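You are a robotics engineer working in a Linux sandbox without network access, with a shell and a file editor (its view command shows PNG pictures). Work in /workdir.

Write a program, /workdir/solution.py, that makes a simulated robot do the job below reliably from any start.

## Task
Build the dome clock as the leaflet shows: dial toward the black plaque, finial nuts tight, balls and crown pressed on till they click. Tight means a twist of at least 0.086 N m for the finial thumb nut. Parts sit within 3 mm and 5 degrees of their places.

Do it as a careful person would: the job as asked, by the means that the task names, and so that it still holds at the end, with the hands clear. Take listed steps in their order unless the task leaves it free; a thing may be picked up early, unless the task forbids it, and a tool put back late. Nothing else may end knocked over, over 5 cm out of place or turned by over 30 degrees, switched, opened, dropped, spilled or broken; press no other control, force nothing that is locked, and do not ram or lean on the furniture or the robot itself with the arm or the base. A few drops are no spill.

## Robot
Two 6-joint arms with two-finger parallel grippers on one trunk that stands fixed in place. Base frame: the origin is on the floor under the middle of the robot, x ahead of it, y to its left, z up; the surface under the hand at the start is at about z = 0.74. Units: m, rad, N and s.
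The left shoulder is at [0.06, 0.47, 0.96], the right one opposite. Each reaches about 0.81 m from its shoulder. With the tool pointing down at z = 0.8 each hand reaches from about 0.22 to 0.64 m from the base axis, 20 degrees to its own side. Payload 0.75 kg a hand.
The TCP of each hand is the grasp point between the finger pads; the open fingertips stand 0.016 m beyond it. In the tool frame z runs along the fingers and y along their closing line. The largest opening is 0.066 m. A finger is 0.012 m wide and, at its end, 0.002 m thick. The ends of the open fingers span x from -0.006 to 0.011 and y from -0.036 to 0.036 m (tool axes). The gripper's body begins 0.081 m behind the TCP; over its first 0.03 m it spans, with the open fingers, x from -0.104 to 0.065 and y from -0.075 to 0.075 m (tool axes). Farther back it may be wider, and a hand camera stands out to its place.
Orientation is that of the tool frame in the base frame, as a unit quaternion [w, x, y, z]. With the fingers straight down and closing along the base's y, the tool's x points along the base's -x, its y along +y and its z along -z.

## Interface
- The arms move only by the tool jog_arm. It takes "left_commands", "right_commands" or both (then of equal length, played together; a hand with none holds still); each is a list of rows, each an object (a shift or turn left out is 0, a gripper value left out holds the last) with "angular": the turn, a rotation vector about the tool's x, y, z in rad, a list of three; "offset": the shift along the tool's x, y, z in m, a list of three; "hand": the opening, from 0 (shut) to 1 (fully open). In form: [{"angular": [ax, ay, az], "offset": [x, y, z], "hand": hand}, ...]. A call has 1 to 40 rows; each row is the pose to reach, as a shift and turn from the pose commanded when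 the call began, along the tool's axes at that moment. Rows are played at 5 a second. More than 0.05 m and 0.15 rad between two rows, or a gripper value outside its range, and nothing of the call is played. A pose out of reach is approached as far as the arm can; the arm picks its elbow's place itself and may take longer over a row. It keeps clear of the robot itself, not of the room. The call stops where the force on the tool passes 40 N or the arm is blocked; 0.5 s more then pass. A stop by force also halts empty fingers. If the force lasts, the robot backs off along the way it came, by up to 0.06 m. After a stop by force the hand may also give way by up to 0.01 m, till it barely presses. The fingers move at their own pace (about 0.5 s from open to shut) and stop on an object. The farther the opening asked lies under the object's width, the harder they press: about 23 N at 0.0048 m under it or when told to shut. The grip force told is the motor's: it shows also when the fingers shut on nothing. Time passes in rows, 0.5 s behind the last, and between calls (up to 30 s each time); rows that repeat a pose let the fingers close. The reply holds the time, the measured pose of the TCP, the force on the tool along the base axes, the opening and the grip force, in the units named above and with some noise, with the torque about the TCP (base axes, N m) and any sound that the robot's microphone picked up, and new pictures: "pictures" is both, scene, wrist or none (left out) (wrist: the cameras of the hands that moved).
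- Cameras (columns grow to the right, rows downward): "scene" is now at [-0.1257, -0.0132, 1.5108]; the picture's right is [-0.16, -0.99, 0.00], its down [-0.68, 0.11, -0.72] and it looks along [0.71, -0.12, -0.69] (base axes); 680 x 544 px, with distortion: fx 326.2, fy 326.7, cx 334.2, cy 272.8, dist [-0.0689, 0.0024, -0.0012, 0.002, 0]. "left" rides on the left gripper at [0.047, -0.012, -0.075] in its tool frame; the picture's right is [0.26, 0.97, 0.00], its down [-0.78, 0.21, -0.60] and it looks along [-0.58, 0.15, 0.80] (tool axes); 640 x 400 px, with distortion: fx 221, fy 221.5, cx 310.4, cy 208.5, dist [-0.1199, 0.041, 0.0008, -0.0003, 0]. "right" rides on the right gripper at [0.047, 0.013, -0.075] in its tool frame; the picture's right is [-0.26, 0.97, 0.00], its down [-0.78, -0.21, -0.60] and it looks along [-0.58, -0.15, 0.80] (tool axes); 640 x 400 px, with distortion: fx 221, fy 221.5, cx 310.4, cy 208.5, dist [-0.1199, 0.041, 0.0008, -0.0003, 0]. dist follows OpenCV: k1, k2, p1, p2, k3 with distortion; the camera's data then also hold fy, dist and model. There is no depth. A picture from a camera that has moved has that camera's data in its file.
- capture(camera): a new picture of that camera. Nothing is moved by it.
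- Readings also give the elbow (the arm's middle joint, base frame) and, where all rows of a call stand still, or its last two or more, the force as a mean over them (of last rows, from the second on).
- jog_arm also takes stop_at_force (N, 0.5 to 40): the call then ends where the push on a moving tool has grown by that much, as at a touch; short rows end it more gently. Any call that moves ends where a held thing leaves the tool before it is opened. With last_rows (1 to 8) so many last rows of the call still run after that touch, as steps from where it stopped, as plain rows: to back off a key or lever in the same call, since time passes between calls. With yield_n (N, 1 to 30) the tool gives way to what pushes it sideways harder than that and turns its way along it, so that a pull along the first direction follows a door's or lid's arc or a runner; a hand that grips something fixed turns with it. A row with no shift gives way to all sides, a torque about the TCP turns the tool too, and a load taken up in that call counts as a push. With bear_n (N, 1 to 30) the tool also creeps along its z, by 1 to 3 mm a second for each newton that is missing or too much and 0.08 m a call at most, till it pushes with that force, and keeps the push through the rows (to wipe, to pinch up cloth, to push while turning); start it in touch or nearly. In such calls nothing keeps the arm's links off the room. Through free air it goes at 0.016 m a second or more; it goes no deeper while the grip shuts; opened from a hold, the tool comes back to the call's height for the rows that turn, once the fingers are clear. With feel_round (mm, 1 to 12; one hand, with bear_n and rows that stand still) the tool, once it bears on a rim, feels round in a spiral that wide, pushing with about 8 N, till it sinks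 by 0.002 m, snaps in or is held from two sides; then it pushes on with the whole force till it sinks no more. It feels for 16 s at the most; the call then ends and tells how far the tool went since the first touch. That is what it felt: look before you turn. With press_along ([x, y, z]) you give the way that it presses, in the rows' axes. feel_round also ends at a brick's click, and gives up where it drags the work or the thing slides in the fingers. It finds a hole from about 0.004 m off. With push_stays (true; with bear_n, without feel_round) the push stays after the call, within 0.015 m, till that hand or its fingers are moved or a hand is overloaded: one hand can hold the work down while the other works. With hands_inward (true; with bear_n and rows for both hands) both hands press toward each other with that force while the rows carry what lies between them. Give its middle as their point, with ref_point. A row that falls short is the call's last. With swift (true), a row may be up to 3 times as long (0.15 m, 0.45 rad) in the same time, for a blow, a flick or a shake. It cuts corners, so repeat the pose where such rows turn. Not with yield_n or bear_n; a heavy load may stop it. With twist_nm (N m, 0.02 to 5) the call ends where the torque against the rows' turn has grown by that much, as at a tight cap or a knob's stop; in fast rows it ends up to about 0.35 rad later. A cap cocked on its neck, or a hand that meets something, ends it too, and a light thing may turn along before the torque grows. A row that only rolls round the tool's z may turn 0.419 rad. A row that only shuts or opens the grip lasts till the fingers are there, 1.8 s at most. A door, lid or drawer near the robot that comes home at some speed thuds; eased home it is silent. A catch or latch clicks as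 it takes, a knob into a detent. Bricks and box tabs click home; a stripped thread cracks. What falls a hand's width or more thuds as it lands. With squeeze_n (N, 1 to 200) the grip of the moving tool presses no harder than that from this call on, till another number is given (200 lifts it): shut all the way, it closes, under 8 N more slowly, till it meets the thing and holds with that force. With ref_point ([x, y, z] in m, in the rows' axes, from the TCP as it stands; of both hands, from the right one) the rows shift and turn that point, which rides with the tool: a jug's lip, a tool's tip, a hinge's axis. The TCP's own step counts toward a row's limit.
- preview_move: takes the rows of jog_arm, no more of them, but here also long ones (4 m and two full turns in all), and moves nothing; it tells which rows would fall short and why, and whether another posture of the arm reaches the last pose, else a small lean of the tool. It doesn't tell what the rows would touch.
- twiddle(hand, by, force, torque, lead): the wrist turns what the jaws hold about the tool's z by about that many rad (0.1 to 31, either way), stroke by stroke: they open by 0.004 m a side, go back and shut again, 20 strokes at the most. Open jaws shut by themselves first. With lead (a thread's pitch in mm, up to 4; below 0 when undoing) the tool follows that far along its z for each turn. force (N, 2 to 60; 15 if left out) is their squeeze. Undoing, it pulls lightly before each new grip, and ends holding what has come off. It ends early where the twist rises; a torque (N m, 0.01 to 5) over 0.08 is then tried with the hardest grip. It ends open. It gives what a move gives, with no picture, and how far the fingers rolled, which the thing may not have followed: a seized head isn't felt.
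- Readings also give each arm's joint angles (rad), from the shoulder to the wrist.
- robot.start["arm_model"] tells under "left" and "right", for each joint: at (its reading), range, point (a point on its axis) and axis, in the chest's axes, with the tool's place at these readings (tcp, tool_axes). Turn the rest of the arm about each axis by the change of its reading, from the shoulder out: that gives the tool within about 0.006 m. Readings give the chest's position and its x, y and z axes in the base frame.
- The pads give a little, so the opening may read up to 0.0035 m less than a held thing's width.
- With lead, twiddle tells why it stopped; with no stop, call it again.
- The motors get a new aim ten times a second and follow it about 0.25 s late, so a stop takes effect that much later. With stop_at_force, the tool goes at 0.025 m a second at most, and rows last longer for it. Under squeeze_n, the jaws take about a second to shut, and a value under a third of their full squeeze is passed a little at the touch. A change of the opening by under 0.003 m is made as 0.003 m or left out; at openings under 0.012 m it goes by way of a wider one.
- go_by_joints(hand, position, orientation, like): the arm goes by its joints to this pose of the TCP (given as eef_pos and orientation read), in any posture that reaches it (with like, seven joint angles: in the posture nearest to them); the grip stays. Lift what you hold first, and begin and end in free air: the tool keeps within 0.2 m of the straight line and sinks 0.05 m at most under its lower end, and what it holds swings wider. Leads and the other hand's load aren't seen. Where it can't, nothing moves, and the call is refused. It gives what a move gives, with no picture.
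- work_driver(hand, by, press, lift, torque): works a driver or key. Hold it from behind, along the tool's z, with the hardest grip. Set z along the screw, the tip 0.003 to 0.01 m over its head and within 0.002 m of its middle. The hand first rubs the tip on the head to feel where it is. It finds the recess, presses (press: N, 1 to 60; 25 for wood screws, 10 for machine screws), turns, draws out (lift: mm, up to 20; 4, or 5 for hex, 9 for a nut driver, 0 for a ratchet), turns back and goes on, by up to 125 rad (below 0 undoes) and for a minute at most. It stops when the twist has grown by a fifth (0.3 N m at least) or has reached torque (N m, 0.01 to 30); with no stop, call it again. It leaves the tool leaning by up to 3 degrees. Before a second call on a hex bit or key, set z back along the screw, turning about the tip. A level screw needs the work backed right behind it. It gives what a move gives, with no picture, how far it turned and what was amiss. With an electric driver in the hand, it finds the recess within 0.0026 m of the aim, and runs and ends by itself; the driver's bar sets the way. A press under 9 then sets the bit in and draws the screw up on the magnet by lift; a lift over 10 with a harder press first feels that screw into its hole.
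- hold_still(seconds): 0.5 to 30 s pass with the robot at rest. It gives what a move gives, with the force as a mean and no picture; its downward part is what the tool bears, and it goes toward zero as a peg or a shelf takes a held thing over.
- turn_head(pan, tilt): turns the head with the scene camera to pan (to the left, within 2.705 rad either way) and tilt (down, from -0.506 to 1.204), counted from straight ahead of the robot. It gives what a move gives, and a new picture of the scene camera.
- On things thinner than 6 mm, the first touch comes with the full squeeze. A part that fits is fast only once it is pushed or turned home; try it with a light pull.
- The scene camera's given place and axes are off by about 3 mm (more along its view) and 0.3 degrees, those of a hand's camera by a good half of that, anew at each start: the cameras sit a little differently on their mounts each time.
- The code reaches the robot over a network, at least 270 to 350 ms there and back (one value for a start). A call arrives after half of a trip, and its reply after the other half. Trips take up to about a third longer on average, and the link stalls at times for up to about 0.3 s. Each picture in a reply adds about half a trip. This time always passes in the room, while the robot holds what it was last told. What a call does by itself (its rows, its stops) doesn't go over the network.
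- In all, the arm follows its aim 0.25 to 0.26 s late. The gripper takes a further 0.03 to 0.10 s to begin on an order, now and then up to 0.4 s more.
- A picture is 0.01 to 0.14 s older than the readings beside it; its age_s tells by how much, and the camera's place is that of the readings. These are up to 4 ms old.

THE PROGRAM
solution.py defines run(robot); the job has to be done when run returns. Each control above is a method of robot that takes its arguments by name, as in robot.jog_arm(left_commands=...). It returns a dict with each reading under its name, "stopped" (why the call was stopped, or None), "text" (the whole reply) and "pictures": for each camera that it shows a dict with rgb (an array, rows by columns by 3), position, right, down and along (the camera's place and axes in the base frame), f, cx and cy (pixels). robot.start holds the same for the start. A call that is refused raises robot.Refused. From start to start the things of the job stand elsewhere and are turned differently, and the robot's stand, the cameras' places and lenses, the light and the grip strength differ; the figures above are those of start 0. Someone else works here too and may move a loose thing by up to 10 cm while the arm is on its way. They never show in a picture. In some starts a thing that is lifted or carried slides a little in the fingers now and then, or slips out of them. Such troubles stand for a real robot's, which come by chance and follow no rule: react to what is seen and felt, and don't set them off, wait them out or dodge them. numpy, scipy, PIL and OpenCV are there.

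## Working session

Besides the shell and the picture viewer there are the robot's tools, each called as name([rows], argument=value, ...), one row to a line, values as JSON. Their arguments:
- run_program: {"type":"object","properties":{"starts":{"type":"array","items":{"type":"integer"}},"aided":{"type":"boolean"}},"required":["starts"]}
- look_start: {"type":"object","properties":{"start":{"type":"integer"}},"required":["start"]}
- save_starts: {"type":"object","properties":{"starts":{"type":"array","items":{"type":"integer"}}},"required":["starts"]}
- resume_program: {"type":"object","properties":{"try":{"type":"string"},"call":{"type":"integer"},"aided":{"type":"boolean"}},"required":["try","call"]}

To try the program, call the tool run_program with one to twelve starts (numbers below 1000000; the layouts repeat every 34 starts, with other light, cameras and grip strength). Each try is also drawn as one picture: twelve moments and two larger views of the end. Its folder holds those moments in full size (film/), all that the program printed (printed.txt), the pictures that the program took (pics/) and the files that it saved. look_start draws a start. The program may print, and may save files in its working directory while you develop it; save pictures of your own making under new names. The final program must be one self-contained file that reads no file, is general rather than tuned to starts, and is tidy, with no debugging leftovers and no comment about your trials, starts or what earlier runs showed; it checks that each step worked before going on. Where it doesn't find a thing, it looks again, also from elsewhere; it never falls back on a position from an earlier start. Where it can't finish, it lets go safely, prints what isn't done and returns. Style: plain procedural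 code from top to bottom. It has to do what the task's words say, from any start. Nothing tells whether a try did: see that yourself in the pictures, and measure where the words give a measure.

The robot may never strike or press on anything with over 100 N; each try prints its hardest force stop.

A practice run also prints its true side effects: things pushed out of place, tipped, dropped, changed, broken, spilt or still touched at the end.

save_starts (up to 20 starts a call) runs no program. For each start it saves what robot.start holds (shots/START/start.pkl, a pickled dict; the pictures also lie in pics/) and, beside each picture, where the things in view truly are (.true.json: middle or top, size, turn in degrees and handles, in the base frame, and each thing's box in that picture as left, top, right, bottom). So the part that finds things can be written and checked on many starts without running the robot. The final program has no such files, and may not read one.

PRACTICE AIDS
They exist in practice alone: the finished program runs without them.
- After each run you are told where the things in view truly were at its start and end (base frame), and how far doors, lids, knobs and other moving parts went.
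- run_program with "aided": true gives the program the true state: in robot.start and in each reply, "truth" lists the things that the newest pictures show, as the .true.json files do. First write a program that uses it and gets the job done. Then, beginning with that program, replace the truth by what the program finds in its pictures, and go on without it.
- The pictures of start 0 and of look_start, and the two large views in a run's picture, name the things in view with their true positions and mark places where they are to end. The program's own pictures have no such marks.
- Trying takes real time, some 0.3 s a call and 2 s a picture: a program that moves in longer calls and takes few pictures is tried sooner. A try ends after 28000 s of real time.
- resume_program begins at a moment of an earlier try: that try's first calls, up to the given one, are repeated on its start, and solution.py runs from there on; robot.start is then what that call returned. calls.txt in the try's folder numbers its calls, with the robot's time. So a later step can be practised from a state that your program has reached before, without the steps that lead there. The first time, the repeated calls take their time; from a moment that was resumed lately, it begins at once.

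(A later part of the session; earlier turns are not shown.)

```bash
cd /workdir; cat src/a_geometry.py src/b_arm.py src/c_parts.py
```

```text
"""Builds the dome clock: base, pendulum, balls, pillars, platform, nuts, movement, crown, dome."""
import cv2
import numpy as np
from scipy import ndimage
from scipy.spatial import ConvexHull, KDTree
from scipy.spatial.transform import Rotation

TABLE = 0.74
MM = 0.001
DEG = np.pi / 180
UP = np.array([0.0, 0.0, 1.0])
HANDS = ("left", "right")

# ---------------------------------------------------------------- poses


def rot_x(a):
    c, s = np.cos(a), np.sin(a)
    return np.array([[1, 0, 0], [0, c, -s], [0, s, c]])


def rot_y(a):
    c, s = np.cos(a), np.sin(a)
    return np.array([[c, 0, s], [0, 1, 0], [-s, 0, c]])


def rot_z(a):
    c, s = np.cos(a), np.sin(a)
    return np.array([[c, -s, 0], [s, c, 0], [0, 0, 1]])


def rot_of(vector):
    return cv2.Rodrigues(np.array(vector, float))[0]


def vector_of(rot):
    return Rotation.from_matrix(rot).as_rotvec()


def unit(v):
    return v / np.maximum(np.linalg.norm(v, axis=-1, keepdims=True), 1e-12)


def norm(v):
    return float(np.linalg.norm(v))


def wrap(angle, period=2 * np.pi):
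    return (angle + period / 2) % period - period / 2


def rot_between(a, b):
    """The shortest turn that takes direction a to direction b."""
    axis = np.cross(a, b)
    if norm(axis) < 1e-9:
        return np.eye(3) if a @ b > 0 else rot_of(np.pi * unit(np.cross(a, [0.6, 0.48, 0.64])))
    return rot_of(unit(axis) * np.arctan2(norm(axis), a @ b))


def pose_of(position=(0, 0, 0), rot=None):
    pose = np.eye(4)
    pose[:3, 3] = position
    if rot is not None:
        pose[:3, :3] = rot
    return pose


def inverse(pose):
    return pose_of(-pose[:3, :3].T @ pose[:3, 3], pose[:3, :3].T)


def carry(pose, points):
    return np.asarray(points, float) @ pose[:3, :3].T + pose[:3, 3]


def shifted(pose, shift):
    return pose_of(pose[:3, 3] + shift, pose[:3, :3])


def twisted(pose, twist):
    """The pose shifted by twist[:3] and turned about its own origin by twist[3:], in base axes."""
    return pose_of(pose[:3, 3] + twist[:3], rot_of(twist[3:]) @ pose[:3, :3])


def twist_between(a, b):
    return np.r_[b[:3, 3] - a[:3, 3], vector_of(b[:3, :3] @ a[:3, :3].T)]


def between(a, b, share):
    return twisted(a, twist_between(a, b) * share)


def spun(pose, angle):
    return pose @ pose_of(rot=rot_z(angle))


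def yaw_of(pose):
    return float(np.arctan2(pose[1, 0], pose[0, 0]))


def tilt_of(pose):
    return float(np.arccos(np.clip(pose[2, 2], -1, 1)))


def gap(a, b):
    """The level distance between two poses."""
    return norm(a[:2, 3] - b[:2, 3])


# ---------------------------------------------------------------- bodies made of convex pieces (sizes in mm)


def turned_piece(profile, at=(0, 0), sides=24):
    """Corners of a convex lathe shape; the profile lists (radius, height)."""
    a = np.arange(sides) * 2 * np.pi / sides
    grow = 2 / (1 + np.cos(np.pi / sides))
    return MM * np.vstack([np.c_[at[0] + grow * r * np.cos(a), at[1] + grow * r * np.sin(a), np.full(sides, z)]
                           for r, z in profile])


def box_piece(xs, ys, zs):
    return MM * np.array([[x, y, z] for x in xs for y in ys for z in zs], float)


def block_of(cloud):
    """A convex piece for clearance checks: its corners and the planes of its faces and of its bounding box."""
    hull = ConvexHull(cloud)
    box = np.c_[np.r_[np.eye(3), -np.eye(3)], np.r_[-cloud.max(0), cloud.min(0)]]
    planes = np.vstack([hull.equations, box])
    return {"corners": cloud[hull.vertices], "planes": planes[np.unique(np.round(planes[:, :3] * 4), axis=0, return_index=True)[1]]}


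def body_of(*pieces):
    """Edges of the pieces, each with the normals of its two faces."""
    ends, normals, owner, corners = [], [], [], []
    for number, cloud in enumerate(pieces):
        hull = ConvexHull(cloud)
        face = np.repeat(np.arange(len(hull.simplices)), 3)
        other = hull.neighbors.ravel()
        pair = np.stack([np.roll(hull.simplices, -1, 1).ravel(), np.roll(hull.simplices, -2, 1).ravel()], 1)
        both = np.stack([hull.equations[face, :3], hull.equations[other, :3]], 1)
        keep = (face < other) & ((both[:, 0] * both[:, 1]).sum(1) < 1 - 1e-7)
        ends.append(cloud[pair[keep]])
        normals.append(both[keep])
        owner.append(np.full(keep.sum(), number))
        corners.append(cloud[hull.vertices])
    every = np.vstack(corners)
    middle = (every.min(0) + every.max(0)) / 2
    return {"ends": np.vstack(ends), "normals": np.vstack(normals), "owner": np.concatenate(owner),
            "corners": corners, "middle": middle, "radius": float(np.linalg.norm(every - middle, axis=1).max())}


def sight_planes(body, eye):
    """The edges that outline each piece as seen from the eye, and the planes through them and the eye."""
    facing = np.einsum("ekj,ej->ek", body["normals"], eye - body["ends"][:, 0]) > 0
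    rim = facing[:, 0] != facing[:, 1]
    ends, owner = body["ends"][rim], body["owner"][rim]
    planes = unit(np.cross(ends[:, 0] - eye, ends[:, 1] - eye))
    inner = np.array([c.mean(0) for c in body["corners"]])[owner]
    planes *= -np.sign((planes * (inner - eye)).sum(1))[:, None]
    return ends, planes, owner


def angle_outside(rays, planes, owner):
    """For each ray and piece, the angle by which the ray misses the piece (below 0: it hits)."""
    return np.maximum.reduceat(rays @ planes.T, np.flatnonzero(np.diff(owner, prepend=-1)), axis=1)


def outline(body, eye, step, margin):
    """Points along the body's outline, 'step' rad apart, with the edge's direction and the way out."""
    ends, planes, owner = sight_planes(body, eye)
    length = np.linalg.norm(unit(ends[:, 1] - eye) - unit(ends[:, 0] - eye), axis=1)
    total = np.cumsum(length)
    at = np.arange(step / 2, total[-1], step)
    edge = np.searchsorted(total, at)
    along = ends[edge, 1] - ends[edge, 0]
    points = ends[edge, 1] - along * ((total[edge] - at) / length[edge])[:, None]
    free = angle_outside(unit(points - eye) + planes[edge] * margin, planes, owner).min(1) > 0.7 * margin
    return points[free], unit(along[free]), planes[edge][free]


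# ---------------------------------------------------------------- the arms' kinematics

SHOULDER = {"left": np.array([0.06, 0.47, 0.96]), "right": np.array([0.06, -0.47, 0.96])}
MIRROR = {"left": -1.0, "right": 1.0}
UPPER_ARM = np.array([0.06, 0.0, 0.3])
FOREARM = 0.3
HAND_LENGTH = 0.2
JOINT_LOW = np.array([-3.054, -1.815, 0.035, -3.054, -1.832, -3.054])
JOINT_HIGH = np.array([3.054, 1.221, 3.106, 3.054, 2.199, 3.054])
MOUNT = {"left": pose_of([0.0469, -0.0127, -0.0748], rot_of([-0.5436, -0.4188, 1.2633])),
         "right": pose_of([0.0471, 0.0121, -0.0755], rot_of([-0.4476, -0.5821, 1.7585]))}

# What calibration finds for an arm: six joint offsets, the shoulder's shift (3) and lean (2), and the
# camera's shift and turn on its mount (6). For the scene camera: its shift and turn.
ARM_SPREAD = np.array([0.009] * 3 + [0.05] * 3 + [0.004] * 3 + [0.008] * 2 + [0.002] * 3 + [0.0035] * 3)
ERROR_SPREAD = {"left": ARM_SPREAD, "right": ARM_SPREAD, "scene": np.array([0.004] * 3 + [0.006] * 3)}
ERRORS = {name: np.zeros(len(spread)) for name, spread in ERROR_SPREAD.items()}


def links(hand, q):
    """The tool's pose, and a point and the axis of each joint."""
    s, shoulder = MIRROR[hand], SHOULDER[hand]
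    waist = rot_z(s * q[0])
    upper = waist @ rot_y(q[1])
    fore = upper @ rot_y(q[2])
    rolled = fore @ rot_z(s * q[3])
    tool = rolled @ rot_y(q[4]) @ rot_z(s * q[5])
    elbow = shoulder + upper @ UPPER_ARM
    wrist = elbow + FOREARM * fore[:, 2]
    return (pose_of(wrist + HAND_LENGTH * tool[:, 2], tool),
            np.array([shoulder, shoulder, elbow, wrist, wrist, wrist]),
            np.array([s * UP, waist[:, 1], waist[:, 1], s * fore[:, 2], rolled[:, 1], s * tool[:, 2]]))


def tool_at(hand, q):
    return links(hand, q)[0]


def joints_for(hand, pose, near=None):
    """Joint angles (elbow up) for a tool pose, or None; of the two wrist postures the one nearer to 'near'."""
    s = MIRROR[hand]
    w = pose[:3, 3] - HAND_LENGTH * pose[:3, 2] - SHOULDER[hand]
    upper = norm(UPPER_ARM)
    cosine = (w @ w - upper ** 2 - FOREARM ** 2) / (2 * upper * FOREARM)
    if abs(cosine) > 1:
        return None
    bend, crook, heading = np.arccos(cosine), np.arctan2(UPPER_ARM[0], UPPER_ARM[2]), np.arctan2(w[1], w[0])
    lift = np.arctan2(np.hypot(w[0], w[1]), w[2]) - np.arctan2(FOREARM * np.sin(bend), upper + FOREARM * cosine) - crook
    m = (rot_z(heading) @ rot_y(lift + bend + crook)).T @ pose[:3, :3]
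    q = np.array([s * heading, lift, bend + crook, s * np.arctan2(m[1, 2], m[0, 2]),
                  np.arccos(np.clip(m[2, 2], -1, 1)), s * np.arctan2(m[2, 1], -m[2, 0])])
    flipped = np.r_[q[:3], wrap(q[3] + np.pi), -q[4], wrap(q[5] + np.pi)]
    roll = 0.0 if near is None else near[3]
    return q if abs(q[3] - roll) <= abs(flipped[3] - roll) else flipped


def read_joints(reply, hand):
    return np.array(reply[hand + "_joint angles"])[[0, 1, 3, 4, 5, 6]]


def read_pose(reply, hand):
    w, x, y, z = reply[hand + "_orientation"]
    return pose_of(reply[hand + "_eef_pos"], Rotation.from_quat([x, y, z, w]).as_matrix())


def shoulder_error(hand):
    shoulder = pose_of(SHOULDER[hand])
    return twisted(shoulder, np.r_[ERRORS[hand][6:11], 0]) @ inverse(shoulder)


def true_tool(hand, q):
    """Where the tool truly is when the joints read q."""
    return shoulder_error(hand) @ tool_at(hand, q + ERRORS[hand][:6])


def true_pose(hand, q, read):
    """The same, with the finer digits of the pose that was read."""
    return true_tool(hand, q) @ inverse(tool_at(hand, q)) @ read


def true_joints(hand, pose, near=None):
    """The joint readings at which the tool truly has that pose, or None."""
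    q = joints_for(hand, inverse(shoulder_error(hand)) @ pose, near)
    return None if q is None else q - ERRORS[hand][:6]


# ---------------------------------------------------------------- the parts (origin: the middle of the underside)

ROD = 49.0
ROD_TOP = 113.0
DECK = 27.7
SOCKET_TOP = 39.5
PIN_CIRCLE = 25.0


def finger_pieces(side):
    tip = [[x, side * y, 16] for x in (0, 9.5) for y in (-0.5, 2.5)]
    root = [[x, side * y, z] for x, z in ((-22, -56), (15, -42)) for y in (6, 27)]
    bulge = [[x, side * y, z] for x, z in ((16, -38), (28, -47), (28, -57), (22, -62), (-20, -62)) for y in (6.5, 27.5)]
    return [MM * np.array(tip + root, float), MM * np.array(bulge, float),
            box_piece((-14, 19), (side * 7, side * 27), (-82, -58))]


def pendulum_pieces():
    pieces = [turned_piece([(3.6, 0), (3.6, 14)], sides=12), turned_piece([(8, 14), (8, 19), (3.2, 22.5)], sides=16),
              turned_piece([(3.1, 22), (3.1, 46)], sides=12), turned_piece([(5.5, 46), (5.5, 64)], sides=16)]
    arm = [box_piece((0, PIN_CIRCLE), (-3.3, 3.3), (14.3, 17.3)), turned_piece([(6, 14), (6, 17.3)], (PIN_CIRCLE, 0), 16),
           turned_piece([(1.9, 17), (1.9, 24)], (PIN_CIRCLE, 0), 8)]
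    return pieces + [piece @ rot_z((45 + 90 * k) * DEG).T for k in range(4) for piece in arm]


def pair_of_pins(radius, low, high, spacing):
    return [turned_piece([(radius, low), (radius, high)], (side * spacing, 0), 12) for side in (-1, 1)]


def skin_of(pieces):
    """Points all over the pieces' faces, closer together on small pieces."""
    clouds = []
    for cloud in pieces:
        spacing = np.clip(np.ptp(cloud, axis=0).min() / 8, 0.002, 0.007)
        spacing = max(spacing, np.sort(np.ptp(cloud, axis=0))[1] / 30)
        points = []
        for triangle in cloud[ConvexHull(cloud).simplices]:
            count = int(np.linalg.norm(triangle - np.roll(triangle, 1, 0), axis=1).max() / spacing) + 1
            a, b = np.triu_indices(count + 1)
            points.append(np.c_[a, b - a, count - b] / count @ triangle)
        points = np.vstack(points)
        clouds.append(points[np.unique(np.round(points / spacing), axis=0, return_index=True)[1]])
    return np.vstack(clouds)


def kind_of(features, hidden=(), turns=0):
    """A kind of thing: the bodies whose edges show (with their colour), further solid pieces, and its symmetry."""
    pieces = [piece for body, _ in features for piece in body] + list(hidden)
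    return {"features": [(body_of(*body), stuff) for body, stuff in features], "solid": body_of(*pieces),
            "skin": skin_of(pieces), "hull": block_of(np.vstack(pieces)), "turns": turns}


DISC = [turned_piece([(77, 0), (77, 12.5), (72, 19.5)], sides=64), turned_piece([(62, 19), (62, 25), (60, DECK)], sides=64)]
PLAQUE = box_piece((-19.5, 19.5), (-78.7, -74), (2, 13))
DIAL = turned_piece([(31, 14), (31, 18.4)], sides=48) @ rot_x(90 * DEG).T + [0, 0, 35.5 * MM]
KINDS = {
    "base": kind_of([(DISC, "brass"), (pair_of_pins(2, ROD_TOP - 14, ROD_TOP, ROD), "pale")],
                    [PLAQUE, turned_piece([(8.7, DECK), (8.7, SOCKET_TOP)])] + pair_of_pins(2, DECK, ROD_TOP, ROD), turns=1),
    "pendulum": kind_of([(pendulum_pieces(), "brass")], turns=4),
    "ball": kind_of([([turned_piece([(10.3 * np.cos(a), 8.4 + 10.3 * np.sin(a)) for a in np.linspace(-0.95, 1.45, 12)])],
                      "brass")]),
    "pillar": kind_of([([turned_piece([(6.7, 0), (6.7, 70)]), turned_piece([(8.5, 0), (8.5, 4.5)]),
                         turned_piece([(8.5, 65.5), (8.5, 70)])], "brass")]),
    "platform": kind_of([([box_piece((-58, 58), (-14.3, 14.3), (0, 3))], "brass"), (pair_of_pins(2.5, 3, 13, 14), "pale")],
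                        turns=2),
    "nut": kind_of([([turned_piece([(8, 0), (8, 13.5), (4, 16.3)]),
                      turned_piece([(4, 16.3), (5.2, 19.3), (5.2, 20.6), (1, 28)], sides=16)], "brass")]),
    "movement": kind_of([([box_piece((-24, 24), (-14, 14), (0, 60.5)), DIAL, turned_piece([(7.2, 60), (7.2, 72)])], "brass")],
                        turns=1),
    "crown": kind_of([([turned_piece([(2.5, 0), (2.5, 9)], sides=12), turned_piece([(5.6, 8.6), (5.6, 9.6), (3.8, 11.4)], sides=16),
                        turned_piece([(3.8, 11.4), (8.4, 15.3), (8.4, 24.7), (2.3, 26.8)]),
                        turned_piece([(2.3, 26.8), (2.9, 30.5), (0.4, 34)], sides=12)], "brass")]),
    "dome": kind_of([([turned_piece([(12, 209), (12, 220), (10, 222)]), turned_piece([(6.5, 201), (6.5, 209)]),
                       turned_piece([(14, 198), (14, 199.5), (7, 203)])], "brass")],
                    [turned_piece([(67, 0)] + [(67 * np.cos(a), 132 + 67 * np.sin(a)) for a in np.linspace(0, 1.4, 7)])]),
    "board": kind_of([([box_piece((-115, 115), (-85, 85), (0, 8))], "wood")],
                     [box_piece((x - 4, x + 4), (33, 82), (8, 20)) for x in (-85, -15)]
                     + [turned_piece([(2, 8), (2, 15)], (x, -60), 8) for x in (-85, -28, 28)]
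                     + [turned_piece([(11, 8), (11, 22)], (59, 33), 12)], turns=1),
    "block": kind_of([([box_piece((-25, 25), (-25, 25), (0, 18.6))], "wood")], turns=4),
}
FINGER = {side: body_of(*finger_pieces(side)) for side in (-1, 1)}
PALM = [block_of(box_piece((-34, 30), (-76, 76), (-112, -81))), block_of(box_piece((0, 66), (-38, 38), (-125, -69))),
        block_of(box_piece((-105, 0), (-45, 45), (-165, -81))), block_of(box_piece((-45, 45), (-55, 55), (-230, -110)))]
FINGER_BLOCKS = {side: [block_of(piece) for piece in finger_pieces(side)] for side in (-1, 1)}
```

```bash
cd /workdir; cat src/d_vision.py src/e_world.py
```

```text
# ---------------------------------------------------------------- pictures

COLOUR_GAIN = {camera: np.ones(3, np.float32) for camera in ERRORS}


def view_of(reply, camera):
    """A picture with its camera's data and the colour maps that the fits work on."""
    picture = reply["pictures"][camera]
    u, _, vt = np.linalg.svd(np.array([picture["right"], picture["down"], picture["along"]], float).T)
    view = {"camera": camera, "read": pose_of(picture["position"], u @ vt), "dist": np.array(picture["dist"], float),
            "focal": np.array([picture["f"], picture["fy"]]), "centre": np.array([picture["cx"], picture["cy"]])}
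    rgb = picture["rgb"].astype(np.float32)
    view["covered"] = np.zeros(rgb.shape[:2], np.uint8)
    if camera != "scene":
        view["joints"] = read_joints(reply, camera)
        view["read"] = pose_of(reply[camera + "_eef_pos"], u @ vt @ MOUNT[camera][:3, :3].T)
        view["opening"] = reply[camera + "_gripper_width"]
    locate(view)
    add_colour_maps(view, rgb)
    return view


def camera_pose(view):
    camera = view["camera"]
    if camera == "scene":
        return twisted(view["read"], ERRORS["scene"])
    return true_pose(camera, view["joints"], view["read"]) @ twisted(MOUNT[camera], ERRORS[camera][11:])


def locate(view):
    """Sets the view's camera pose, and what the fingers hide, by the present calibration."""
    view["pose"] = camera_pose(view)
    if view["camera"] != "scene":
        view["tool"] = true_pose(view["camera"], view["joints"], view["read"])
        fingers = np.zeros_like(view["covered"])
        for side in (-1, 1):
            paint(view, FINGER[side], view["tool"] @ pose_of([0, side * view["opening"] / 2, 0]), fingers)
        view["covered"] = cv2.dilate(fingers, np.ones((7, 7), np.uint8))


def add_colour_maps(view, rgb):
    """Balances the colours on the green table top, then tells brass, wood and table apart."""
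    soft = cv2.GaussianBlur(rgb, (0, 0), 0.7)
    red, green, blue = soft[::4, ::4].transpose(2, 0, 1)
    felt = (green > 1.1 * red) & (green > 1.03 * blue) & (blue > 0.6 * green) & (green > 35)
    if felt.mean() > 0.08:
        gain = np.array([0.8, 1.0, 0.79]) / np.median(soft[::4, ::4][felt] / green[felt][:, None], axis=0)
        COLOUR_GAIN[view["camera"]] = np.clip(gain, 0.8, 1.25).astype(np.float32)
    red, green, blue = (soft * COLOUR_GAIN[view["camera"]]).transpose(2, 0, 1)
    top = np.maximum(red, green)
    blueness = (blue + 3) / (top + 3)
    glint = (green > 195) & (green - blue > 70)
    view["rgb"] = rgb * COLOUR_GAIN[view["camera"]]
    view["table"] = ((green > 1.1 * red) & (blueness > 0.62) & (blueness < 0.95)).astype(np.float32)
    view["brass"] = np.maximum(np.clip((0.50 - blueness) / 0.1, 0, 1) * (top > 22), glint).astype(np.float32)
    view["wood"] = ((red > 1.18 * green) & (blueness > 0.42) & (blueness < 0.68) & (red > 45)).astype(np.float32)


def pixels_of(view, points):
    """Where points of the base frame fall in the picture."""
    local = carry(inverse(view["pose"]), points)
    depth = np.maximum(local[..., 2], 0.3 * np.hypot(local[..., 0], local[..., 1]) + 1e-6)
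    x, y = local[..., 0] / depth, local[..., 1] / depth
    k1, k2, p1, p2, k3 = view["dist"]
    r2 = x * x + y * y
    capped = np.minimum(r2, 3.5)
    scale = 1 + capped * (k1 + capped * (k2 + capped * k3))
    return view["centre"] + view["focal"] * np.stack([x * scale + 2 * p1 * x * y + p2 * (r2 + 2 * x * x),
                                                      y * scale + p1 * (r2 + 2 * y * y) + 2 * p2 * x * y], -1)


def rays_of(view, pixels):
    """The directions in the base frame that pixels look along."""
    seen = (np.asarray(pixels, float) - view["centre"]) / view["focal"]
    k1, k2, p1, p2, k3 = view["dist"]
    x, y = seen[..., 0], seen[..., 1]
    for _ in range(12):
        r2 = x * x + y * y
        scale = 1 + r2 * (k1 + r2 * (k2 + r2 * k3))
        x, y = ((seen[..., 0] - 2 * p1 * x * y - p2 * (r2 + 2 * x * x)) / scale,
                (seen[..., 1] - p1 * (r2 + 2 * y * y) - 2 * p2 * x * y) / scale)
    return unit(np.stack([x, y, np.ones_like(x)], -1) @ view["pose"][:3, :3].T)


def points_at_height(view, pixels, height):
    rays, eye = rays_of(view, pixels), view["pose"][:3, 3]
    return eye + rays * ((height - eye[2]) / np.minimum(rays[..., 2], -0.02))[..., None]


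def paint(view, body, pose, canvas, origin=(0, 0), zoom=1):
    """Fills the body's silhouette into the canvas, whose top left pixel is the picture's pixel 'origin'."""
    ends, _, owner = sight_planes(body, carry(inverse(pose), view["pose"][:3, 3]))
    share = np.linspace(0, 1, 2 if body["radius"] < 0.04 else 6)[:, None]
    points = ends[:, None, 0] * (1 - share) + ends[:, None, 1] * share
    pixels = np.clip((pixels_of(view, carry(pose, points)) - origin + 0.5) * zoom - 0.5, -4000, 4000)
    for number in np.unique(owner):
        ring = pixels[owner == number].reshape(-1, 2)
        offsets = ring - ring.mean(0)
        ring = ring[np.argsort(np.arctan2(offsets[:, 1], offsets[:, 0]))]
        cv2.fillPoly(canvas, [np.round(ring * 16).astype(np.int32)], 1, shift=4)
    return canvas


def sample(image, pixels):
    pixels = np.asarray(pixels, np.float32)
    return cv2.remap(image, pixels[..., 0], pixels[..., 1], cv2.INTER_LINEAR, borderMode=cv2.BORDER_REPLICATE)


def in_picture(view, pixels, border=3):
    return ((pixels >= border) & (pixels <= np.array(view["covered"].shape[::-1]) - 1 - border)).all(-1)


def in_sight(view, pixels, border=3):
    rows, columns = view["covered"].shape
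    x, y = np.round(pixels[..., 0]).astype(int), np.round(pixels[..., 1]).astype(int)
    return in_picture(view, pixels, border) & (view["covered"][np.clip(y, 0, rows - 1), np.clip(x, 0, columns - 1)] == 0)


# ---------------------------------------------------------------- fitting a body to the edges in a picture


def edge_offsets(view, pixels, normals, stuff, reach):
    """How far out along the normals the picture's edge lies (pixels), and where one was found at all."""
    steps = np.arange(-reach - 3, reach + 3.01, 0.5)
    line = pixels[:, None] + normals[:, None] * steps[:, None]
    rgb = sample(view["rgb"], line)
    red, green, blue = rgb[..., 0], rgb[..., 1], rgb[..., 2]
    if stuff in ("brass", "wood"):
        share = ndimage.uniform_filter1d(sample(view[stuff], line), 3, axis=1)
        jump = share[:, 2:-10] - share[:, 10:-2]
        level = 0.22 * red - blue if stuff == "brass" else red - green
        fall = level[:, :-2] - level[:, 2:]
        if stuff == "brass":
            fall = np.where(green[:, :-2] + red[:, :-2] > 1.5 * (green[:, 2:] + red[:, 2:]), np.abs(fall), fall)
        fall = fall[:, 4:-4]
        score = (jump > 0.45) * fall[:, 1:-1] / (fall.max(1, keepdims=True).clip(4, None))
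        least = 3.0
    else:
        change = rgb[:, :-2] - rgb[:, 2:]
        fall = {"any": np.linalg.norm(change, axis=2) / 1.5, "dark": -change.mean(2), "pale": change[..., 2]}[stuff][:, 4:-4]
        score = np.sqrt(np.clip(fall[:, 1:-1] / fall.max(1, keepdims=True).clip(3, None), 0, 1))
        least = 2.0
    peak = (fall[:, 1:-1] >= fall[:, :-2]) & (fall[:, 1:-1] >= fall[:, 2:]) & (fall[:, 1:-1] > least)
    score = peak * np.minimum(score, 0.7) * (1 - 0.6 * np.abs(steps[6:-6]) / reach)
    best, rows = score.argmax(1), np.arange(len(pixels))
    before, here, after = fall[rows, best], fall[rows, best + 1], fall[rows, best + 2]
    offsets = steps[6:-6][best] + 0.25 * (after - before) / np.maximum(2 * here - before - after, 1e-3)
    found = (score[rows, best] > 0.1) & in_sight(view, pixels + normals * np.clip(offsets, -reach, reach)[:, None])
    return np.where(found, offsets, 0.0), found


def edge_terms(view, body, pose, stuff, reach):
    """Misfits along the outline (pixels), their slopes by a twist of the pose, and the count of points in sight."""
    eye = carry(inverse(pose), view["pose"][:3, 3])
    pixel = 1 / view["focal"][0]
    size = body["radius"] / max(norm(body["middle"] - eye), 0.02) / pixel
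    points, along, outward = outline(body, eye, np.clip(size / 25, 1.0, 3.0) * pixel, 1.2 * pixel)
    points, along, outward = carry(pose, points), along @ pose[:3, :3].T, outward @ pose[:3, :3].T
    pixels = pixels_of(view, points)
    seen = in_sight(view, pixels)
    if not seen.any():
        return np.zeros(0), np.zeros((0, 6)), 0, np.zeros((0, 2))
    points, along, outward, pixels = points[seen], along[seen], outward[seen], pixels[seen]
    slope = (pixels_of(view, points[:, None] + 1e-5 * np.eye(3)) - pixels[:, None]) / 1e-5
    tangent = unit(np.einsum("nk,nkj->nj", along, slope))
    normals = np.c_[tangent[:, 1], -tangent[:, 0]]
    normals *= np.sign((normals * np.einsum("nk,nkj->nj", outward, slope)).sum(1))[:, None]
    offsets, found = edge_offsets(view, pixels, normals, stuff, reach)
    push = np.einsum("nkj,nj->nk", slope, normals)
    slopes = np.c_[push, np.cross(points - pose[:3, 3], push)]
    return offsets[found], slopes[found], len(points), (pixels + normals * offsets[:, None])[found]


def edge_weights(misfits, reach):
    """Weights that discount stray edges; neighbouring points share their errors, hence the wide spread."""
    return 1 / (1 + (misfits / max(0.6, reach / 4)) ** 2) ** 2 / max(0.7, reach / 3) ** 2


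def fit(view, features, pose, spread, reaches=(6, 4, 3, 2, 2)):
    """The pose that suits the picture's edges best, starting from one that is good to 'spread' (or that covariance).

    Also tells the share of the visible outline that lies on edges, the count of such points, and the
    information and pull that the edges alone put on a twist of the pose. Blur and gloss make outlines
    look a little fatter or thinner, so that is fitted along as a seventh unknown.
    """
    first, prior = pose, np.zeros((7, 7))
    prior[:6, :6] = np.diag(1 / np.maximum(spread, 1e-6) ** 2) if np.ndim(spread) == 1 else np.linalg.inv(spread)
    prior[6, 6] = 1 / 0.35 ** 2
    for reach in reaches:
        terms = [edge_terms(view, body, pose, stuff, reach) for body, stuff in features]
        misfits, slopes = np.concatenate([t[0] for t in terms]), np.vstack([t[1] for t in terms])
        slopes = np.c_[slopes, np.ones(len(slopes))]
        step, drift = np.zeros(7), np.r_[twist_between(first, pose), 0]
        for soften in (2, 1, 1):
            weighted = slopes.T * edge_weights(misfits - slopes @ step, reach * soften) * min(1, 120 / max(len(misfits), 1))
            step = np.linalg.solve(weighted @ slopes + prior, weighted @ misfits - prior @ drift)
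        pose = twisted(pose, step[:6])
    good = int((np.abs(misfits - slopes @ step) < 1.0).sum())
    whole, pull = weighted @ slopes, weighted @ (misfits - slopes[:, :6] @ step[:6])
    by_swell = whole[:6, 6] / (whole[6, 6] + prior[6, 6])
    return {"pose": pose, "share": good / max(sum(t[2] for t in terms), 1), "count": good,
            "information": whole[:6, :6] - np.outer(by_swell, whole[6, :6]), "pull": pull[:6] - by_swell * pull[6]}


def match(view, body, stuff, pose, within):
    """Shifts the body level by up to 'within' (m) to where its silhouette best covers the stuff: score and pose."""
    middle = carry(pose, body["middle"])
    centre = pixels_of(view, middle)
    scale = np.linalg.norm(pixels_of(view, middle + 1e-3 * np.eye(3)) - centre, axis=1).max() / 1e-3
    if not in_picture(view, centre, -0.4 * body["radius"] * scale):
        return -1.0, pose
    zoom = min(1.0, 24 / (body["radius"] * scale))
    half, slack = int(1.5 * body["radius"] * scale * zoom) + 4, int(within * scale * zoom) + 1
    origin = centre - half / zoom + 0.5 / zoom - 0.5
    inner = paint(view, body, pose, np.zeros((2 * half, 2 * half), np.uint8), origin, zoom)
    width = 2 * int(np.clip(0.25 * body["radius"] * scale * zoom, 2, 6)) + 1
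    ring = cv2.dilate(inner, cv2.getStructuringElement(cv2.MORPH_ELLIPSE, (width, width))) - inner
    steps = (np.arange(2 * (half + slack)) - slack + 0.5) / zoom - 0.5
    pixels = origin + np.stack(np.meshgrid(steps, steps), -1)
    visible = in_sight(view, pixels, 0).astype(np.float32)
    shown = sample(view[stuff], pixels) * visible
    hit, area, spill, rim = [cv2.matchTemplate(image, shape.astype(np.float32), cv2.TM_CCORR)
                             for shape in (inner, ring) for image in (shown, visible)]
    score = hit / np.maximum(area, 0.55 * inner.sum() + 1) - spill / np.maximum(rim, 0.3 * ring.sum() + 1)
    row, column = np.unravel_index(score.argmax(), score.shape)
    moved = points_at_height(view, centre + (np.array([column, row]) - slack) / zoom, middle[2])
    return float(score.max()), shifted(pose, moved - middle)


# ---------------------------------------------------------------- what is where, and the calibration

THINGS = {}  # by name: kind, pose, stay, and where it is: "loose", "built", or the hand that holds it
STAYS = []  # each time a thing rested somewhere: its pose, the guess before, and its sightings
DOUBT = {"errors": None}
STANDING = np.array([0.05, 0.05, 0.0003, 0.002, 0.002, 1.0])
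VIEW_NOISE = np.diag([0.00025] * 3 + [0.001] * 3) ** 2


def put(name, kind, pose, spread=STANDING, where="loose"):
    """Notes that a thing has come to rest at about this pose."""
    stay = {"pose": pose, "guess": pose, "prior": np.diag(1 / np.square(spread)), "sightings": []}
    THINGS[name] = {"name": name, "kind": kind, "stay": stay, "where": where}
    STAYS.append(stay)
    return THINGS[name]


def place_of(thing):
    if thing["where"] in HANDS:
        return tool_now(thing["where"]) @ thing["in_hand"]
    return thing["stay"]["pose"]


def error_slopes(view, point):
    """How a pose at this point, fixed to the view's camera, moves with each of the calibration's unknowns."""
    camera, eye = view["camera"], camera_pose(view)[:3, 3]

    def turns(axes, origins):
        return np.c_[np.cross(axes, point - origins), axes]

    def shifts(axes):
        return np.c_[axes, np.zeros((3, 3))]

    if camera == "scene":
        rows, first = [shifts(np.eye(3)), turns(np.eye(3), eye)], 2 * len(ARM_SPREAD)
    else:
        tool, origins, axes = links(camera, view["joints"] + ERRORS[camera][:6])
        rows = [turns(axes, origins), shifts(np.eye(3)), turns(np.eye(3)[:2], SHOULDER[camera]),
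                shifts(tool[:3, :3].T), turns(tool[:3, :3].T, eye)]
        first = HANDS.index(camera) * len(ARM_SPREAD)
    rows = np.vstack(rows)
    slopes = np.zeros((6, 2 * len(ARM_SPREAD) + 6))
    slopes[:, first:first + len(rows)] = rows.T
    return slopes


def add_sighting(thing, view, found):
    soften = np.linalg.inv(np.eye(6) + found["information"] @ VIEW_NOISE * (9 if view["camera"] == "scene" else 1))
    sighting = {key: view.get(key) for key in ("camera", "joints", "read")}
    sighting.update(relative=inverse(view["pose"]) @ found["pose"], information=soften @ found["information"],
                    pull=soften @ found["pull"])
    thing["stay"]["sightings"].append(sighting)


def stay_terms(stay):
    """The normal equations of a stay's sightings; the unknowns are a twist of its pose, then the calibration."""
    count = 6 + 2 * len(ARM_SPREAD) + 6
    normal, pull = np.zeros((count, count)), np.zeros(count)
    normal[:6, :6], pull[:6] = stay["prior"], stay["prior"] @ twist_between(stay["pose"], stay["guess"])
    for sighting in stay["sightings"]:
        seen = camera_pose(sighting) @ sighting["relative"]
        off = twist_between(seen, stay["pose"])
        slopes = np.c_[np.eye(6), -error_slopes(sighting, seen[:3, 3])]
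        strain = sighting["pull"] - sighting["information"] @ off
        weight = 1.0
        if sighting.get("tried"):
            weight = 1 / (1 + strain @ np.linalg.solve(sighting["information"] + np.diag([1e4] * 3 + [10] * 3), strain) / 30)
        sighting["tried"] = True
        normal += weight * slopes.T @ sighting["information"] @ slopes
        pull += weight * slopes.T @ strain
    return normal, pull


def calibrate(rounds=2):
    """Fits the arms' and cameras' errors and all resting poses to all sightings so far."""
    spread = np.concatenate(list(ERROR_SPREAD.values()))
    current = [thing["stay"] for thing in THINGS.values()]
    STAYS[:] = [stay for stay in STAYS if len(stay["sightings"]) > 1 or any(stay is other for other in current)]
    for _ in range(rounds):
        errors = np.concatenate(list(ERRORS.values()))
        normal, pull = np.diag(1 / spread ** 2), -errors / spread ** 2
        for stay in STAYS:
            own, own_pull = stay_terms(stay)
            stay["doubt"] = np.linalg.inv(own[:6, :6])
            stay["follows"], stay["step"] = -stay["doubt"] @ own[:6, 6:], stay["doubt"] @ own_pull[:6]
            normal += own[6:, 6:] + own[6:, :6] @ stay["follows"]
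            pull += own_pull[6:] - own[6:, :6] @ stay["step"]
        DOUBT["errors"] = np.linalg.inv(normal)
        step = DOUBT["errors"] @ pull
        for name, part in zip(ERRORS, np.split(errors + step, [len(ARM_SPREAD), 2 * len(ARM_SPREAD)])):
            ERRORS[name] = part
        for stay in STAYS:
            stay["pose"] = twisted(stay["pose"], stay["step"] + stay["follows"] @ step)


def doubt_in_view(thing, view):
    """The covariance of the thing's pose as this view's camera would see it."""
    stay = thing["stay"]
    if "doubt" not in stay:
        calibrate(1)
    slopes = stay["follows"] - error_slopes(view, stay["pose"][:3, 3])
    return stay["doubt"] + slopes @ DOUBT["errors"] @ slopes.T + 4 * VIEW_NOISE


def without_others(view, name=None):
    """The view with all brass things but this one counted as covered."""
    others = np.zeros_like(view["covered"])
    for thing in THINGS.values():
        if thing["name"] != name and thing["kind"] not in ("board", "block"):
            body, pose = KINDS[thing["kind"]]["features"][0][0], place_of(thing)
            if thing["where"] == view["camera"]:
                pose = view["tool"] @ thing["in_hand"]
            middle = carry(inverse(view["pose"]) @ pose, body["middle"])
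            if middle[2] > 0.3 * norm(middle):
                paint(view, body, pose, others)
    return dict(view, covered=view["covered"] | cv2.dilate(others, np.ones((5, 5), np.uint8)))


def pixel_doubt(view, point, covariance):
    """How many pixels a point with this covariance may be off."""
    slope = (pixels_of(view, point + 1e-4 * np.eye(3)) - pixels_of(view, point)) / 1e-4
    return float(np.sqrt(np.linalg.eigvalsh(slope.T @ covariance @ slope)[-1]))


def measure(thing, view, within=0.0):
    """Fits a resting thing in the view, first seeking it 'within' so far of its place. None if it doesn't show well."""
    kind, pose = KINDS[thing["kind"]], thing["stay"]["pose"]
    body, stuff = kind["features"][0]
    middle = carry(inverse(view["pose"]) @ pose, body["middle"])
    if middle[2] < 0.45 * norm(middle):
        return None
    covariance, view = doubt_in_view(thing, view), without_others(view, thing["name"])
    doubt = pixel_doubt(view, pose[:3, 3], covariance[:3, :3])
    if doubt > 1.5 or within:
        covariance = covariance + np.diag([within, within, 0, 0, 0, 0]) ** 2
        score, pose = match(view, body, stuff, pose, max(within, 3 * np.sqrt(np.trace(covariance[:3, :3]))))
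        if score < 0.45:
            return None
    size = body["radius"] / norm(middle) * view["focal"][0]
    reaches = [reach for reach in (12, 8, 5, 3) if reach < max(3.5, min(size / 3.5, 3 * doubt + 3 + 1000 * within))]
    found = fit(view, kind["features"], pose, covariance, reaches + [2, 2])
    return found if found["share"] > 0.45 and found["count"] >= 12 else None


def notice(view, names=None):
    """Adds a sighting for each loose thing that shows where it is expected, the large ones first."""
    seen = []
    for thing in sorted(THINGS.values(), key=lambda thing: -KINDS[thing["kind"]]["features"][0][0]["radius"]):
        if thing["where"] == "loose" and (names is None or thing["name"] in names):
            found = measure(thing, view)
            if found:
                add_sighting(thing, view, found)
                seen.append(thing["name"])
                if len(seen) == 1 and norm(twist_between(thing["stay"]["pose"], found["pose"])[:3]) > 0.002:
                    calibrate()
                    locate(view)
    calibrate()
    locate(view)
    return seen
```

```bash
cd /workdir; cat src/f_motion.py src/g_planning.py
```

```text
# ---------------------------------------------------------------- moving the soft arms

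NOW = {"robot": None, "reply": None, "heard": ""}
WIDEST = 0.066
TOUCH = 4.0
STIFFNESS = np.array([100.0, 300.0, 280.0, 100.0, 90.0, 10.0])
# For each arm: the commanded pose, what is added to the joints' lead, where each joint stands in its
# friction band (-1 to 1), and the point of the tool that is to be placed exactly.
ARMS = {hand: {"aim": None, "trim": np.zeros(6), "way": np.zeros(6), "point": np.zeros(3)} for hand in HANDS}


def order(control, **arguments):
    reply = NOW["reply"] = getattr(NOW["robot"], control)(**arguments)
    NOW["heard"] += str(reply.get("heard") or "")
    return reply


def tool_now(hand):
    return true_pose(hand, read_joints(NOW["reply"], hand), read_pose(NOW["reply"], hand))


def joints_now(hand):
    q = read_joints(NOW["reply"], hand)
    fine = true_joints(hand, tool_now(hand), q)
    return q if fine is None or np.abs(fine - q).max() > 0.02 else fine


def width_now(hand):
    return NOW["reply"][hand + "_gripper_width"]


def held_by(hand):
    return next((thing for thing in THINGS.values() if thing["where"] == hand), None)


def bands(hand, q):
    """The joints sag and stick: the middle and half width of the lead that the command has over them."""
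    tool, origins, _ = links(hand, q)
    elbow, out = [norm((point - SHOULDER[hand])[:2]) for point in (origins[2], carry(tool, [0, 0, -0.1]))]
    middle = np.array([0, 0.0035 - 0.05 * out, 0.03 * (elbow - out), 0, 0, 0]) + ARMS[hand]["trim"]
    return middle, np.array([0.005, 0.002 + 0.5 * np.clip(-middle[1], 0, 0.05), 0.0065, 0.0015, 0.0015, 0.004])


def command_for(hand, q):
    middle, half = bands(hand, q)
    return q + middle + half * ARMS[hand]["way"]


def play(hand, aims, opening=None, **options):
    """Sends poses to command as rows, with more between them where they lie far apart."""
    arm, rows = ARMS[hand], []
    for aim in aims:
        last = rows[-1] if rows else arm["aim"]
        twist = twist_between(last, aim)
        count = int(max(norm(twist[:3]) / 0.045, norm(twist[3:]) / 0.14)) + 1
        rows += [between(last, aim, k / count) for k in range(1, count + 1)]
    while rows:
        steps = [inverse(arm["aim"]) @ row for row in rows[:40]]
        count = next((k for k, step in enumerate(steps) if norm(vector_of(step[:3, :3])) > 2.5), len(steps))
        commands = [{"offset": step[:3, 3].tolist(), "angular": vector_of(step[:3, :3]).tolist()} for step in steps[:count]]
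        if opening is not None:
            commands[0]["hand"] = float(np.clip(opening / WIDEST, 0, 1))
        more = options if count == len(rows) else dict(options, pictures="none")
        reply = order("jog_arm", **{hand + "_commands": commands, "pictures": "none", **more})
        arm["aim"], rows = rows[count - 1], rows[count:]
        if reply["stopped"] or "commanded pose is now" in reply["text"]:
            arm["aim"] = read_pose(reply, hand)
            return False
    return True


def set_opening(hand, opening, **options):
    play(hand, [ARMS[hand]["aim"]] * 2, opening, **options)


def picture(hand):
    play(hand, [ARMS[hand]["aim"]], pictures="wrist")
    return view_of(NOW["reply"], hand)


def miss(hand, goal):
    """How far the tool's chosen point is from where the goal has it."""
    return carry(goal, ARMS[hand]["point"]) - carry(tool_now(hand), ARMS[hand]["point"])


def steadied(hand, goal):
    """The tool's pose and joints now, with a slight wobble of the wrist from the goal's orientation left out."""
    pose, q = tool_now(hand), joints_now(hand)
    if norm(twist_between(pose, goal)[3:]) < 0.012:
        calm = shifted(goal, -miss(hand, goal))
        calm_q = true_joints(hand, calm, q)
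        if calm_q is not None:
            return calm, calm_q
    return pose, q


def slide(hand, goal, pace=0.02, learn=True, **options):
    """One straight move to the goal; what it falls short by is added to later moves."""
    arm, aims = ARMS[hand], []
    start, first = steadied(hand, goal)
    twist, q = twist_between(start, goal), first
    count = int(max(norm(twist[:3]) / pace, norm(twist[3:]) / (4 * pace))) + 1
    for k in range(1, count + 1):
        before, q = q, true_joints(hand, between(start, goal, k / count), q)
        if q is None:
            raise RuntimeError("a straight move leaves the reach of the %s arm" % hand)
        rate = (q - before) * count
        arm["way"] = arm["way"] + (np.sign(rate) - arm["way"]) * np.interp(np.abs(rate), [0.0005, 0.0015, 0.008], [0, 0.7, 1])
        command = command_for(hand, q)
        aims.append(tool_at(hand, command))
    done = play(hand, aims + aims[-1:], **options)
    if done and learn:
        q = steadied(hand, goal)[1]
        middle, half = bands(hand, q)
        moved = (q - first) * np.sign(rate) > 0.0025
        arm["way"] = np.where(moved, np.sign(rate), np.clip((command - q - middle) / half, -1, 1))
        arm["trim"] = np.clip(arm["trim"] + 0.8 * np.clip(command - command_for(hand, q), -0.02, 0.02), -0.08, 0.08)
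    return done


def settle(hand, goal, tolerance=0.001, tries=5, **options):
    """Straight moves till the tool is at the goal; its height may be off by twice the tolerance."""
    for _ in range(tries):
        if not slide(hand, goal, **options):
            return False
        if norm(miss(hand, goal) * [1, 1, 0.5]) < tolerance:
            break
    return True


def push_now(hand):
    return NOW["reply"][hand + "_wrist_force"][2]


def nudge(hand, shift):
    """Lets the wrist, which sticks least, shift the tool's chosen point in all later moves."""
    tool, origins, axes = links(hand, joints_now(hand))
    lever = carry(tool, ARMS[hand]["point"]) - origins[3]
    slopes = np.r_[np.cross(axes[3:], lever).T[:2], [0.1 * axes[3:] @ UP]]
    ARMS[hand]["trim"][3:] += np.linalg.solve(slopes.T @ slopes + 0.02 ** 2 * np.eye(3), slopes.T @ np.r_[shift[:2], 0])


def sink(hand, goal):
    """A step down on which no big joint turns back. False if the tool then bears on something."""
    q = true_joints(hand, goal, joints_now(hand))
    if q is None:
        raise RuntimeError("the %s arm can't go down there" % hand)
    ARMS[hand]["way"][1] = 1.0
    aim = tool_at(hand, command_for(hand, q))
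    count = int(norm(aim[:3, 3] - ARMS[hand]["aim"][:3, 3]) / 0.006) + 1
    done = play(hand, [between(ARMS[hand]["aim"], aim, k / count) for k in range(1, count + 1)] + [aim])
    return done and push_now(hand) < TOUCH


def align(hand, goal, tolerance, tries=5):
    """Sinks to the goal in free air, then lets the wrist take up the sideways error."""
    for attempt in range(tries):
        if attempt:
            nudge(hand, 0.8 * np.clip(miss(hand, goal), -0.004, 0.004))
        sink(hand, goal)
        if norm(miss(hand, goal)[:2]) < tolerance:
            return True
    return False


def rest(hand, shift=(0, 0), down=0.3, **options):
    """Commands the big joints to stick where they are, and the wrist to shift the tool's chosen point."""
    arm = ARMS[hand]
    arm["trim"][3:], arm["way"] = 0, np.array([0, down, 0, 0, 0, 0])
    nudge(hand, shift)
    return play(hand, [tool_at(hand, command_for(hand, joints_now(hand)))] * 2, **options)


def roll(hand, angle, step=0.4, **options):
    """Turns the tool about its own z. False if that was stopped."""
    count = int(abs(angle) / step) + 1
    rows = [{"angular": [0.0, 0.0, angle * k / count]} for k in range(1, count + 1)]
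    reply = order("jog_arm", **{hand + "_commands": rows}, pictures="none", **options)
    ARMS[hand]["aim"] = read_pose(reply, hand) if reply["stopped"] else spun(ARMS[hand]["aim"], angle)
    return not reply["stopped"]


def press(hand, goal, force, **options):
    """Holds the tool's chosen point over the goal's, at the height it has, and pushes straight down with the force."""
    arm = ARMS[hand]
    q = true_joints(hand, shifted(goal, -miss(hand, goal)[2] * UP), joints_now(hand))
    if q is None:
        raise RuntimeError("the %s arm can't press there" % hand)
    tool, origins, axes = links(hand, q)
    arm["way"] = np.array([0, 1.0, 0, 0, 0, 0])
    torque = np.cross(axes, carry(tool, arm["point"]) - origins) @ (-force * UP)
    return play(hand, [tool_at(hand, command_for(hand, q) + torque / STIFFNESS)] * 3, **options)


def swing(hand, q, splits=2):
    """Goes by the joints to these angles, by halves where the whole way curves too much to be accepted."""
    arm, here = ARMS[hand], joints_now(hand)
    arm.update(trim=np.zeros(6), way=np.sign(q - here))
    aim = tool_at(hand, command_for(hand, q))
    x, y, z, w = Rotation.from_matrix(aim[:3, :3]).as_quat().tolist()
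    try:
        reply = order("go_by_joints", hand=hand, position=aim[:3, 3].tolist(), orientation=[w, x, y, z],
                      like=np.insert(q, 2, 0.0).tolist())
    except NOW["robot"].Refused:
        return splits > 0 and swing(hand, (here + q) / 2, splits - 1) and swing(hand, q, splits - 1)
    arm["aim"] = read_pose(reply, hand) if reply["stopped"] else aim
    return not reply["stopped"]


# ---------------------------------------------------------------- clearance, postures and ways

# Points on the leaflet and on the table, how far inside its edges those lie, and points kept free for the base.
ROOM = {"leaflet": np.zeros((0, 3)), "table": None, "inside": None, "reserved": np.zeros((0, 3))}
PARKED = np.array([0.1, -0.75, 2.0, 0.0, 1.75, 0.0])
FLIP = pose_of(rot=np.diag([-1.0, 1.0, -1.0]))


def own_body_points():
    a, z = np.meshgrid(np.arange(0, 6.28, 0.15), np.arange(0.83, 1.03, 0.02))
    radius = np.where(z < 0.92, 0.115, 0.075)
    column = np.c_[(radius * np.cos(a)).ravel(), (radius * np.sin(a)).ravel(), z.ravel()]
    x, y = np.meshgrid(np.arange(0.02, 0.161, 0.02), np.arange(-0.7, 0.7, 0.02))
    plate = np.c_[x.ravel(), y.ravel(), np.full(x.size, 0.845)]
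    return np.vstack([plate, plate[x.ravel() > 0.15] - 0.03 * UP, plate[x.ravel() > 0.15] - 0.06 * UP]
                     + [column + SHOULDER[hand] * [1, 1, 0] for hand in HANDS])


OWN_BODY = own_body_points()


def obstacles(but=(), extra=()):
    """Points on everything that stands about, but for the named things."""
    clouds = [carry(place_of(thing), KINDS[thing["kind"]]["skin"]) for thing in THINGS.values()
              if thing["name"] not in but and thing["where"] not in HANDS]
    return np.vstack(clouds + [ROOM["leaflet"], OWN_BODY] + list(extra))


def block_distance(block, points, limit):
    low, high = block["corners"].min(0) - limit, block["corners"].max(0) + limit
    points = points[((points > low) & (points < high)).all(1)]
    if len(points) == 0:
        return limit
    return min(limit, float((points @ block["planes"][:, :3].T + block["planes"][:, 3]).max(1).min()))


def clearance(hand, q, opening, cloud, load=None, limit=0.02):
    """The least room (m) that fingers, hand, forearm and a load (kind, pose in the hand) have at these joint angles.

    The table counts as an obstacle for all but the fingertips and the load, which only must not enter it.
    """
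    tool = true_tool(hand, q)
    middle = carry(tool, [0, 0, -0.06])
    near = cloud[np.abs(cloud - middle).max(1) < (0.36 if load else 0.2)]
    local = carry(inverse(tool), near)
    rooms = [limit]
    for block in PALM:
        rooms += [block_distance(block, local, limit + 0.002) - 0.002, carry(tool, block["corners"])[:, 2].min() - TABLE - 0.001]
    for side in (-1, 1):
        shift = np.array([0, side * opening / 2, 0])
        for block in FINGER_BLOCKS[side]:
            low = carry(tool, block["corners"] + shift)[:, 2].min() - TABLE
            rooms += [block_distance(block, local - shift, limit), limit if low > 0.0008 else low - 0.0008]
    if load:
        hull = KINDS[load[0]]["hull"]
        low = carry(tool @ load[1], hull["corners"])[:, 2].min() - TABLE
        rooms += [block_distance(hull, carry(inverse(load[1]), local), limit), low + 0.005]
    _, origins, _ = links(hand, q)
    elbow, wrist = origins[2], origins[3]
    tall = cloud[cloud[:, 2] > min(elbow[2], wrist[2]) - 0.08]
    if len(tall):
        share = np.clip((tall - elbow) @ (wrist - elbow) / FOREARM ** 2, 0, 1)
        rooms.append(np.linalg.norm(tall - elbow - share[:, None] * (wrist - elbow), axis=1).min() - 0.05)
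    return min(rooms)


def strain(q):
    """How awkward a posture is: near a stop, stretched out, or with a straight wrist (1 is a lot)."""
    if q is None or (q < JOINT_LOW + 0.1).any() or (q > JOINT_HIGH - 0.1).any() or q[2] < 0.5 or abs(q[3]) > 2.0:
        return np.inf
    return (max(0.0, 0.95 - q[2]) / 0.45) ** 2 + (max(0.0, 0.45 - abs(q[4])) / 0.25) ** 2 + 0.15 * q[3] ** 2 + 0.01 * q[5] ** 2


def joints_along(hand, poses, near=None):
    """Joint angles for the poses in turn, in one posture, or None where that can't be."""
    path = []
    for pose in poses:
        q = true_joints(hand, pose, path[-1] if path else near)
        if strain(q) == np.inf or (path and np.abs(q - path[-1]).max() > 0.9):
            return None
        path.append(q)
    return path


def way_room(hand, stops, opening, cloud, load, enough):
    """The least room along a way by the joints; close to its ends less is asked for."""
    least = np.inf
    ends = [true_tool(hand, stops[k])[:3, 3] for k in (0, -1)]
    for a, b in zip(stops, stops[1:]):
        count = int(np.abs((b - a) * [1, 1, 1, 0.4, 0.5, 0.3]).max() / 0.035) + 2
        for q in np.linspace(a, b, count)[1:]:
            away = min(norm(true_tool(hand, q)[:3, 3] - end) for end in ends)
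            wanted = min(0.03, 0.002 + 0.3 * away)
            least = min(least, clearance(hand, q, opening, cloud, load, 0.031) - wanted)
            if least < enough:
                return least
    return least


def travel(hand, goal):
    """Takes the arm to these joint angles by a way that keeps clear of things, leaning it back where need be."""
    other = HANDS[1 - HANDS.index(hand)]
    if np.abs(joints_now(other) - PARKED).max() > 0.15 and goal is not PARKED:
        travel(other, PARKED)
    here, thing = joints_now(hand), held_by(hand)
    if np.abs(goal - here).max() < 0.02:
        return
    load, cloud = thing and (thing["kind"], thing["in_hand"]), obstacles()
    back = np.array([0, -1.0, 0, 0, 0, 0])
    ways = [[here, goal]]
    for lean in (0.15, 0.3, 0.5, 0.8):
        for tuck in (0, -0.6, 0.6):
            up = lean * (back + [0, 0, tuck, 0, -min(tuck, 0), 0])
            ways += [[here, (here + goal) / 2 + up, goal], [here, here + up, goal + up, goal]]
    best = (-np.inf, None)
    for stops in ways:
        stops = [np.clip(q, JOINT_LOW + [0.05, 0.05, 0.4, 0.05, 0.05, 0.05], JOINT_HIGH - 0.05) for q in stops]
        room = way_room(hand, stops, width_now(hand), cloud, load, best[0])
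        best = max(best, (room, stops), key=lambda way: way[0])
        if room >= 0:
            break
    if best[0] < -0.015:
        raise RuntimeError("the %s arm has no clear way" % hand)
    for q in best[1][1:]:
        if not swing(hand, q):
            raise RuntimeError("the %s arm was stopped on its way" % hand)
```

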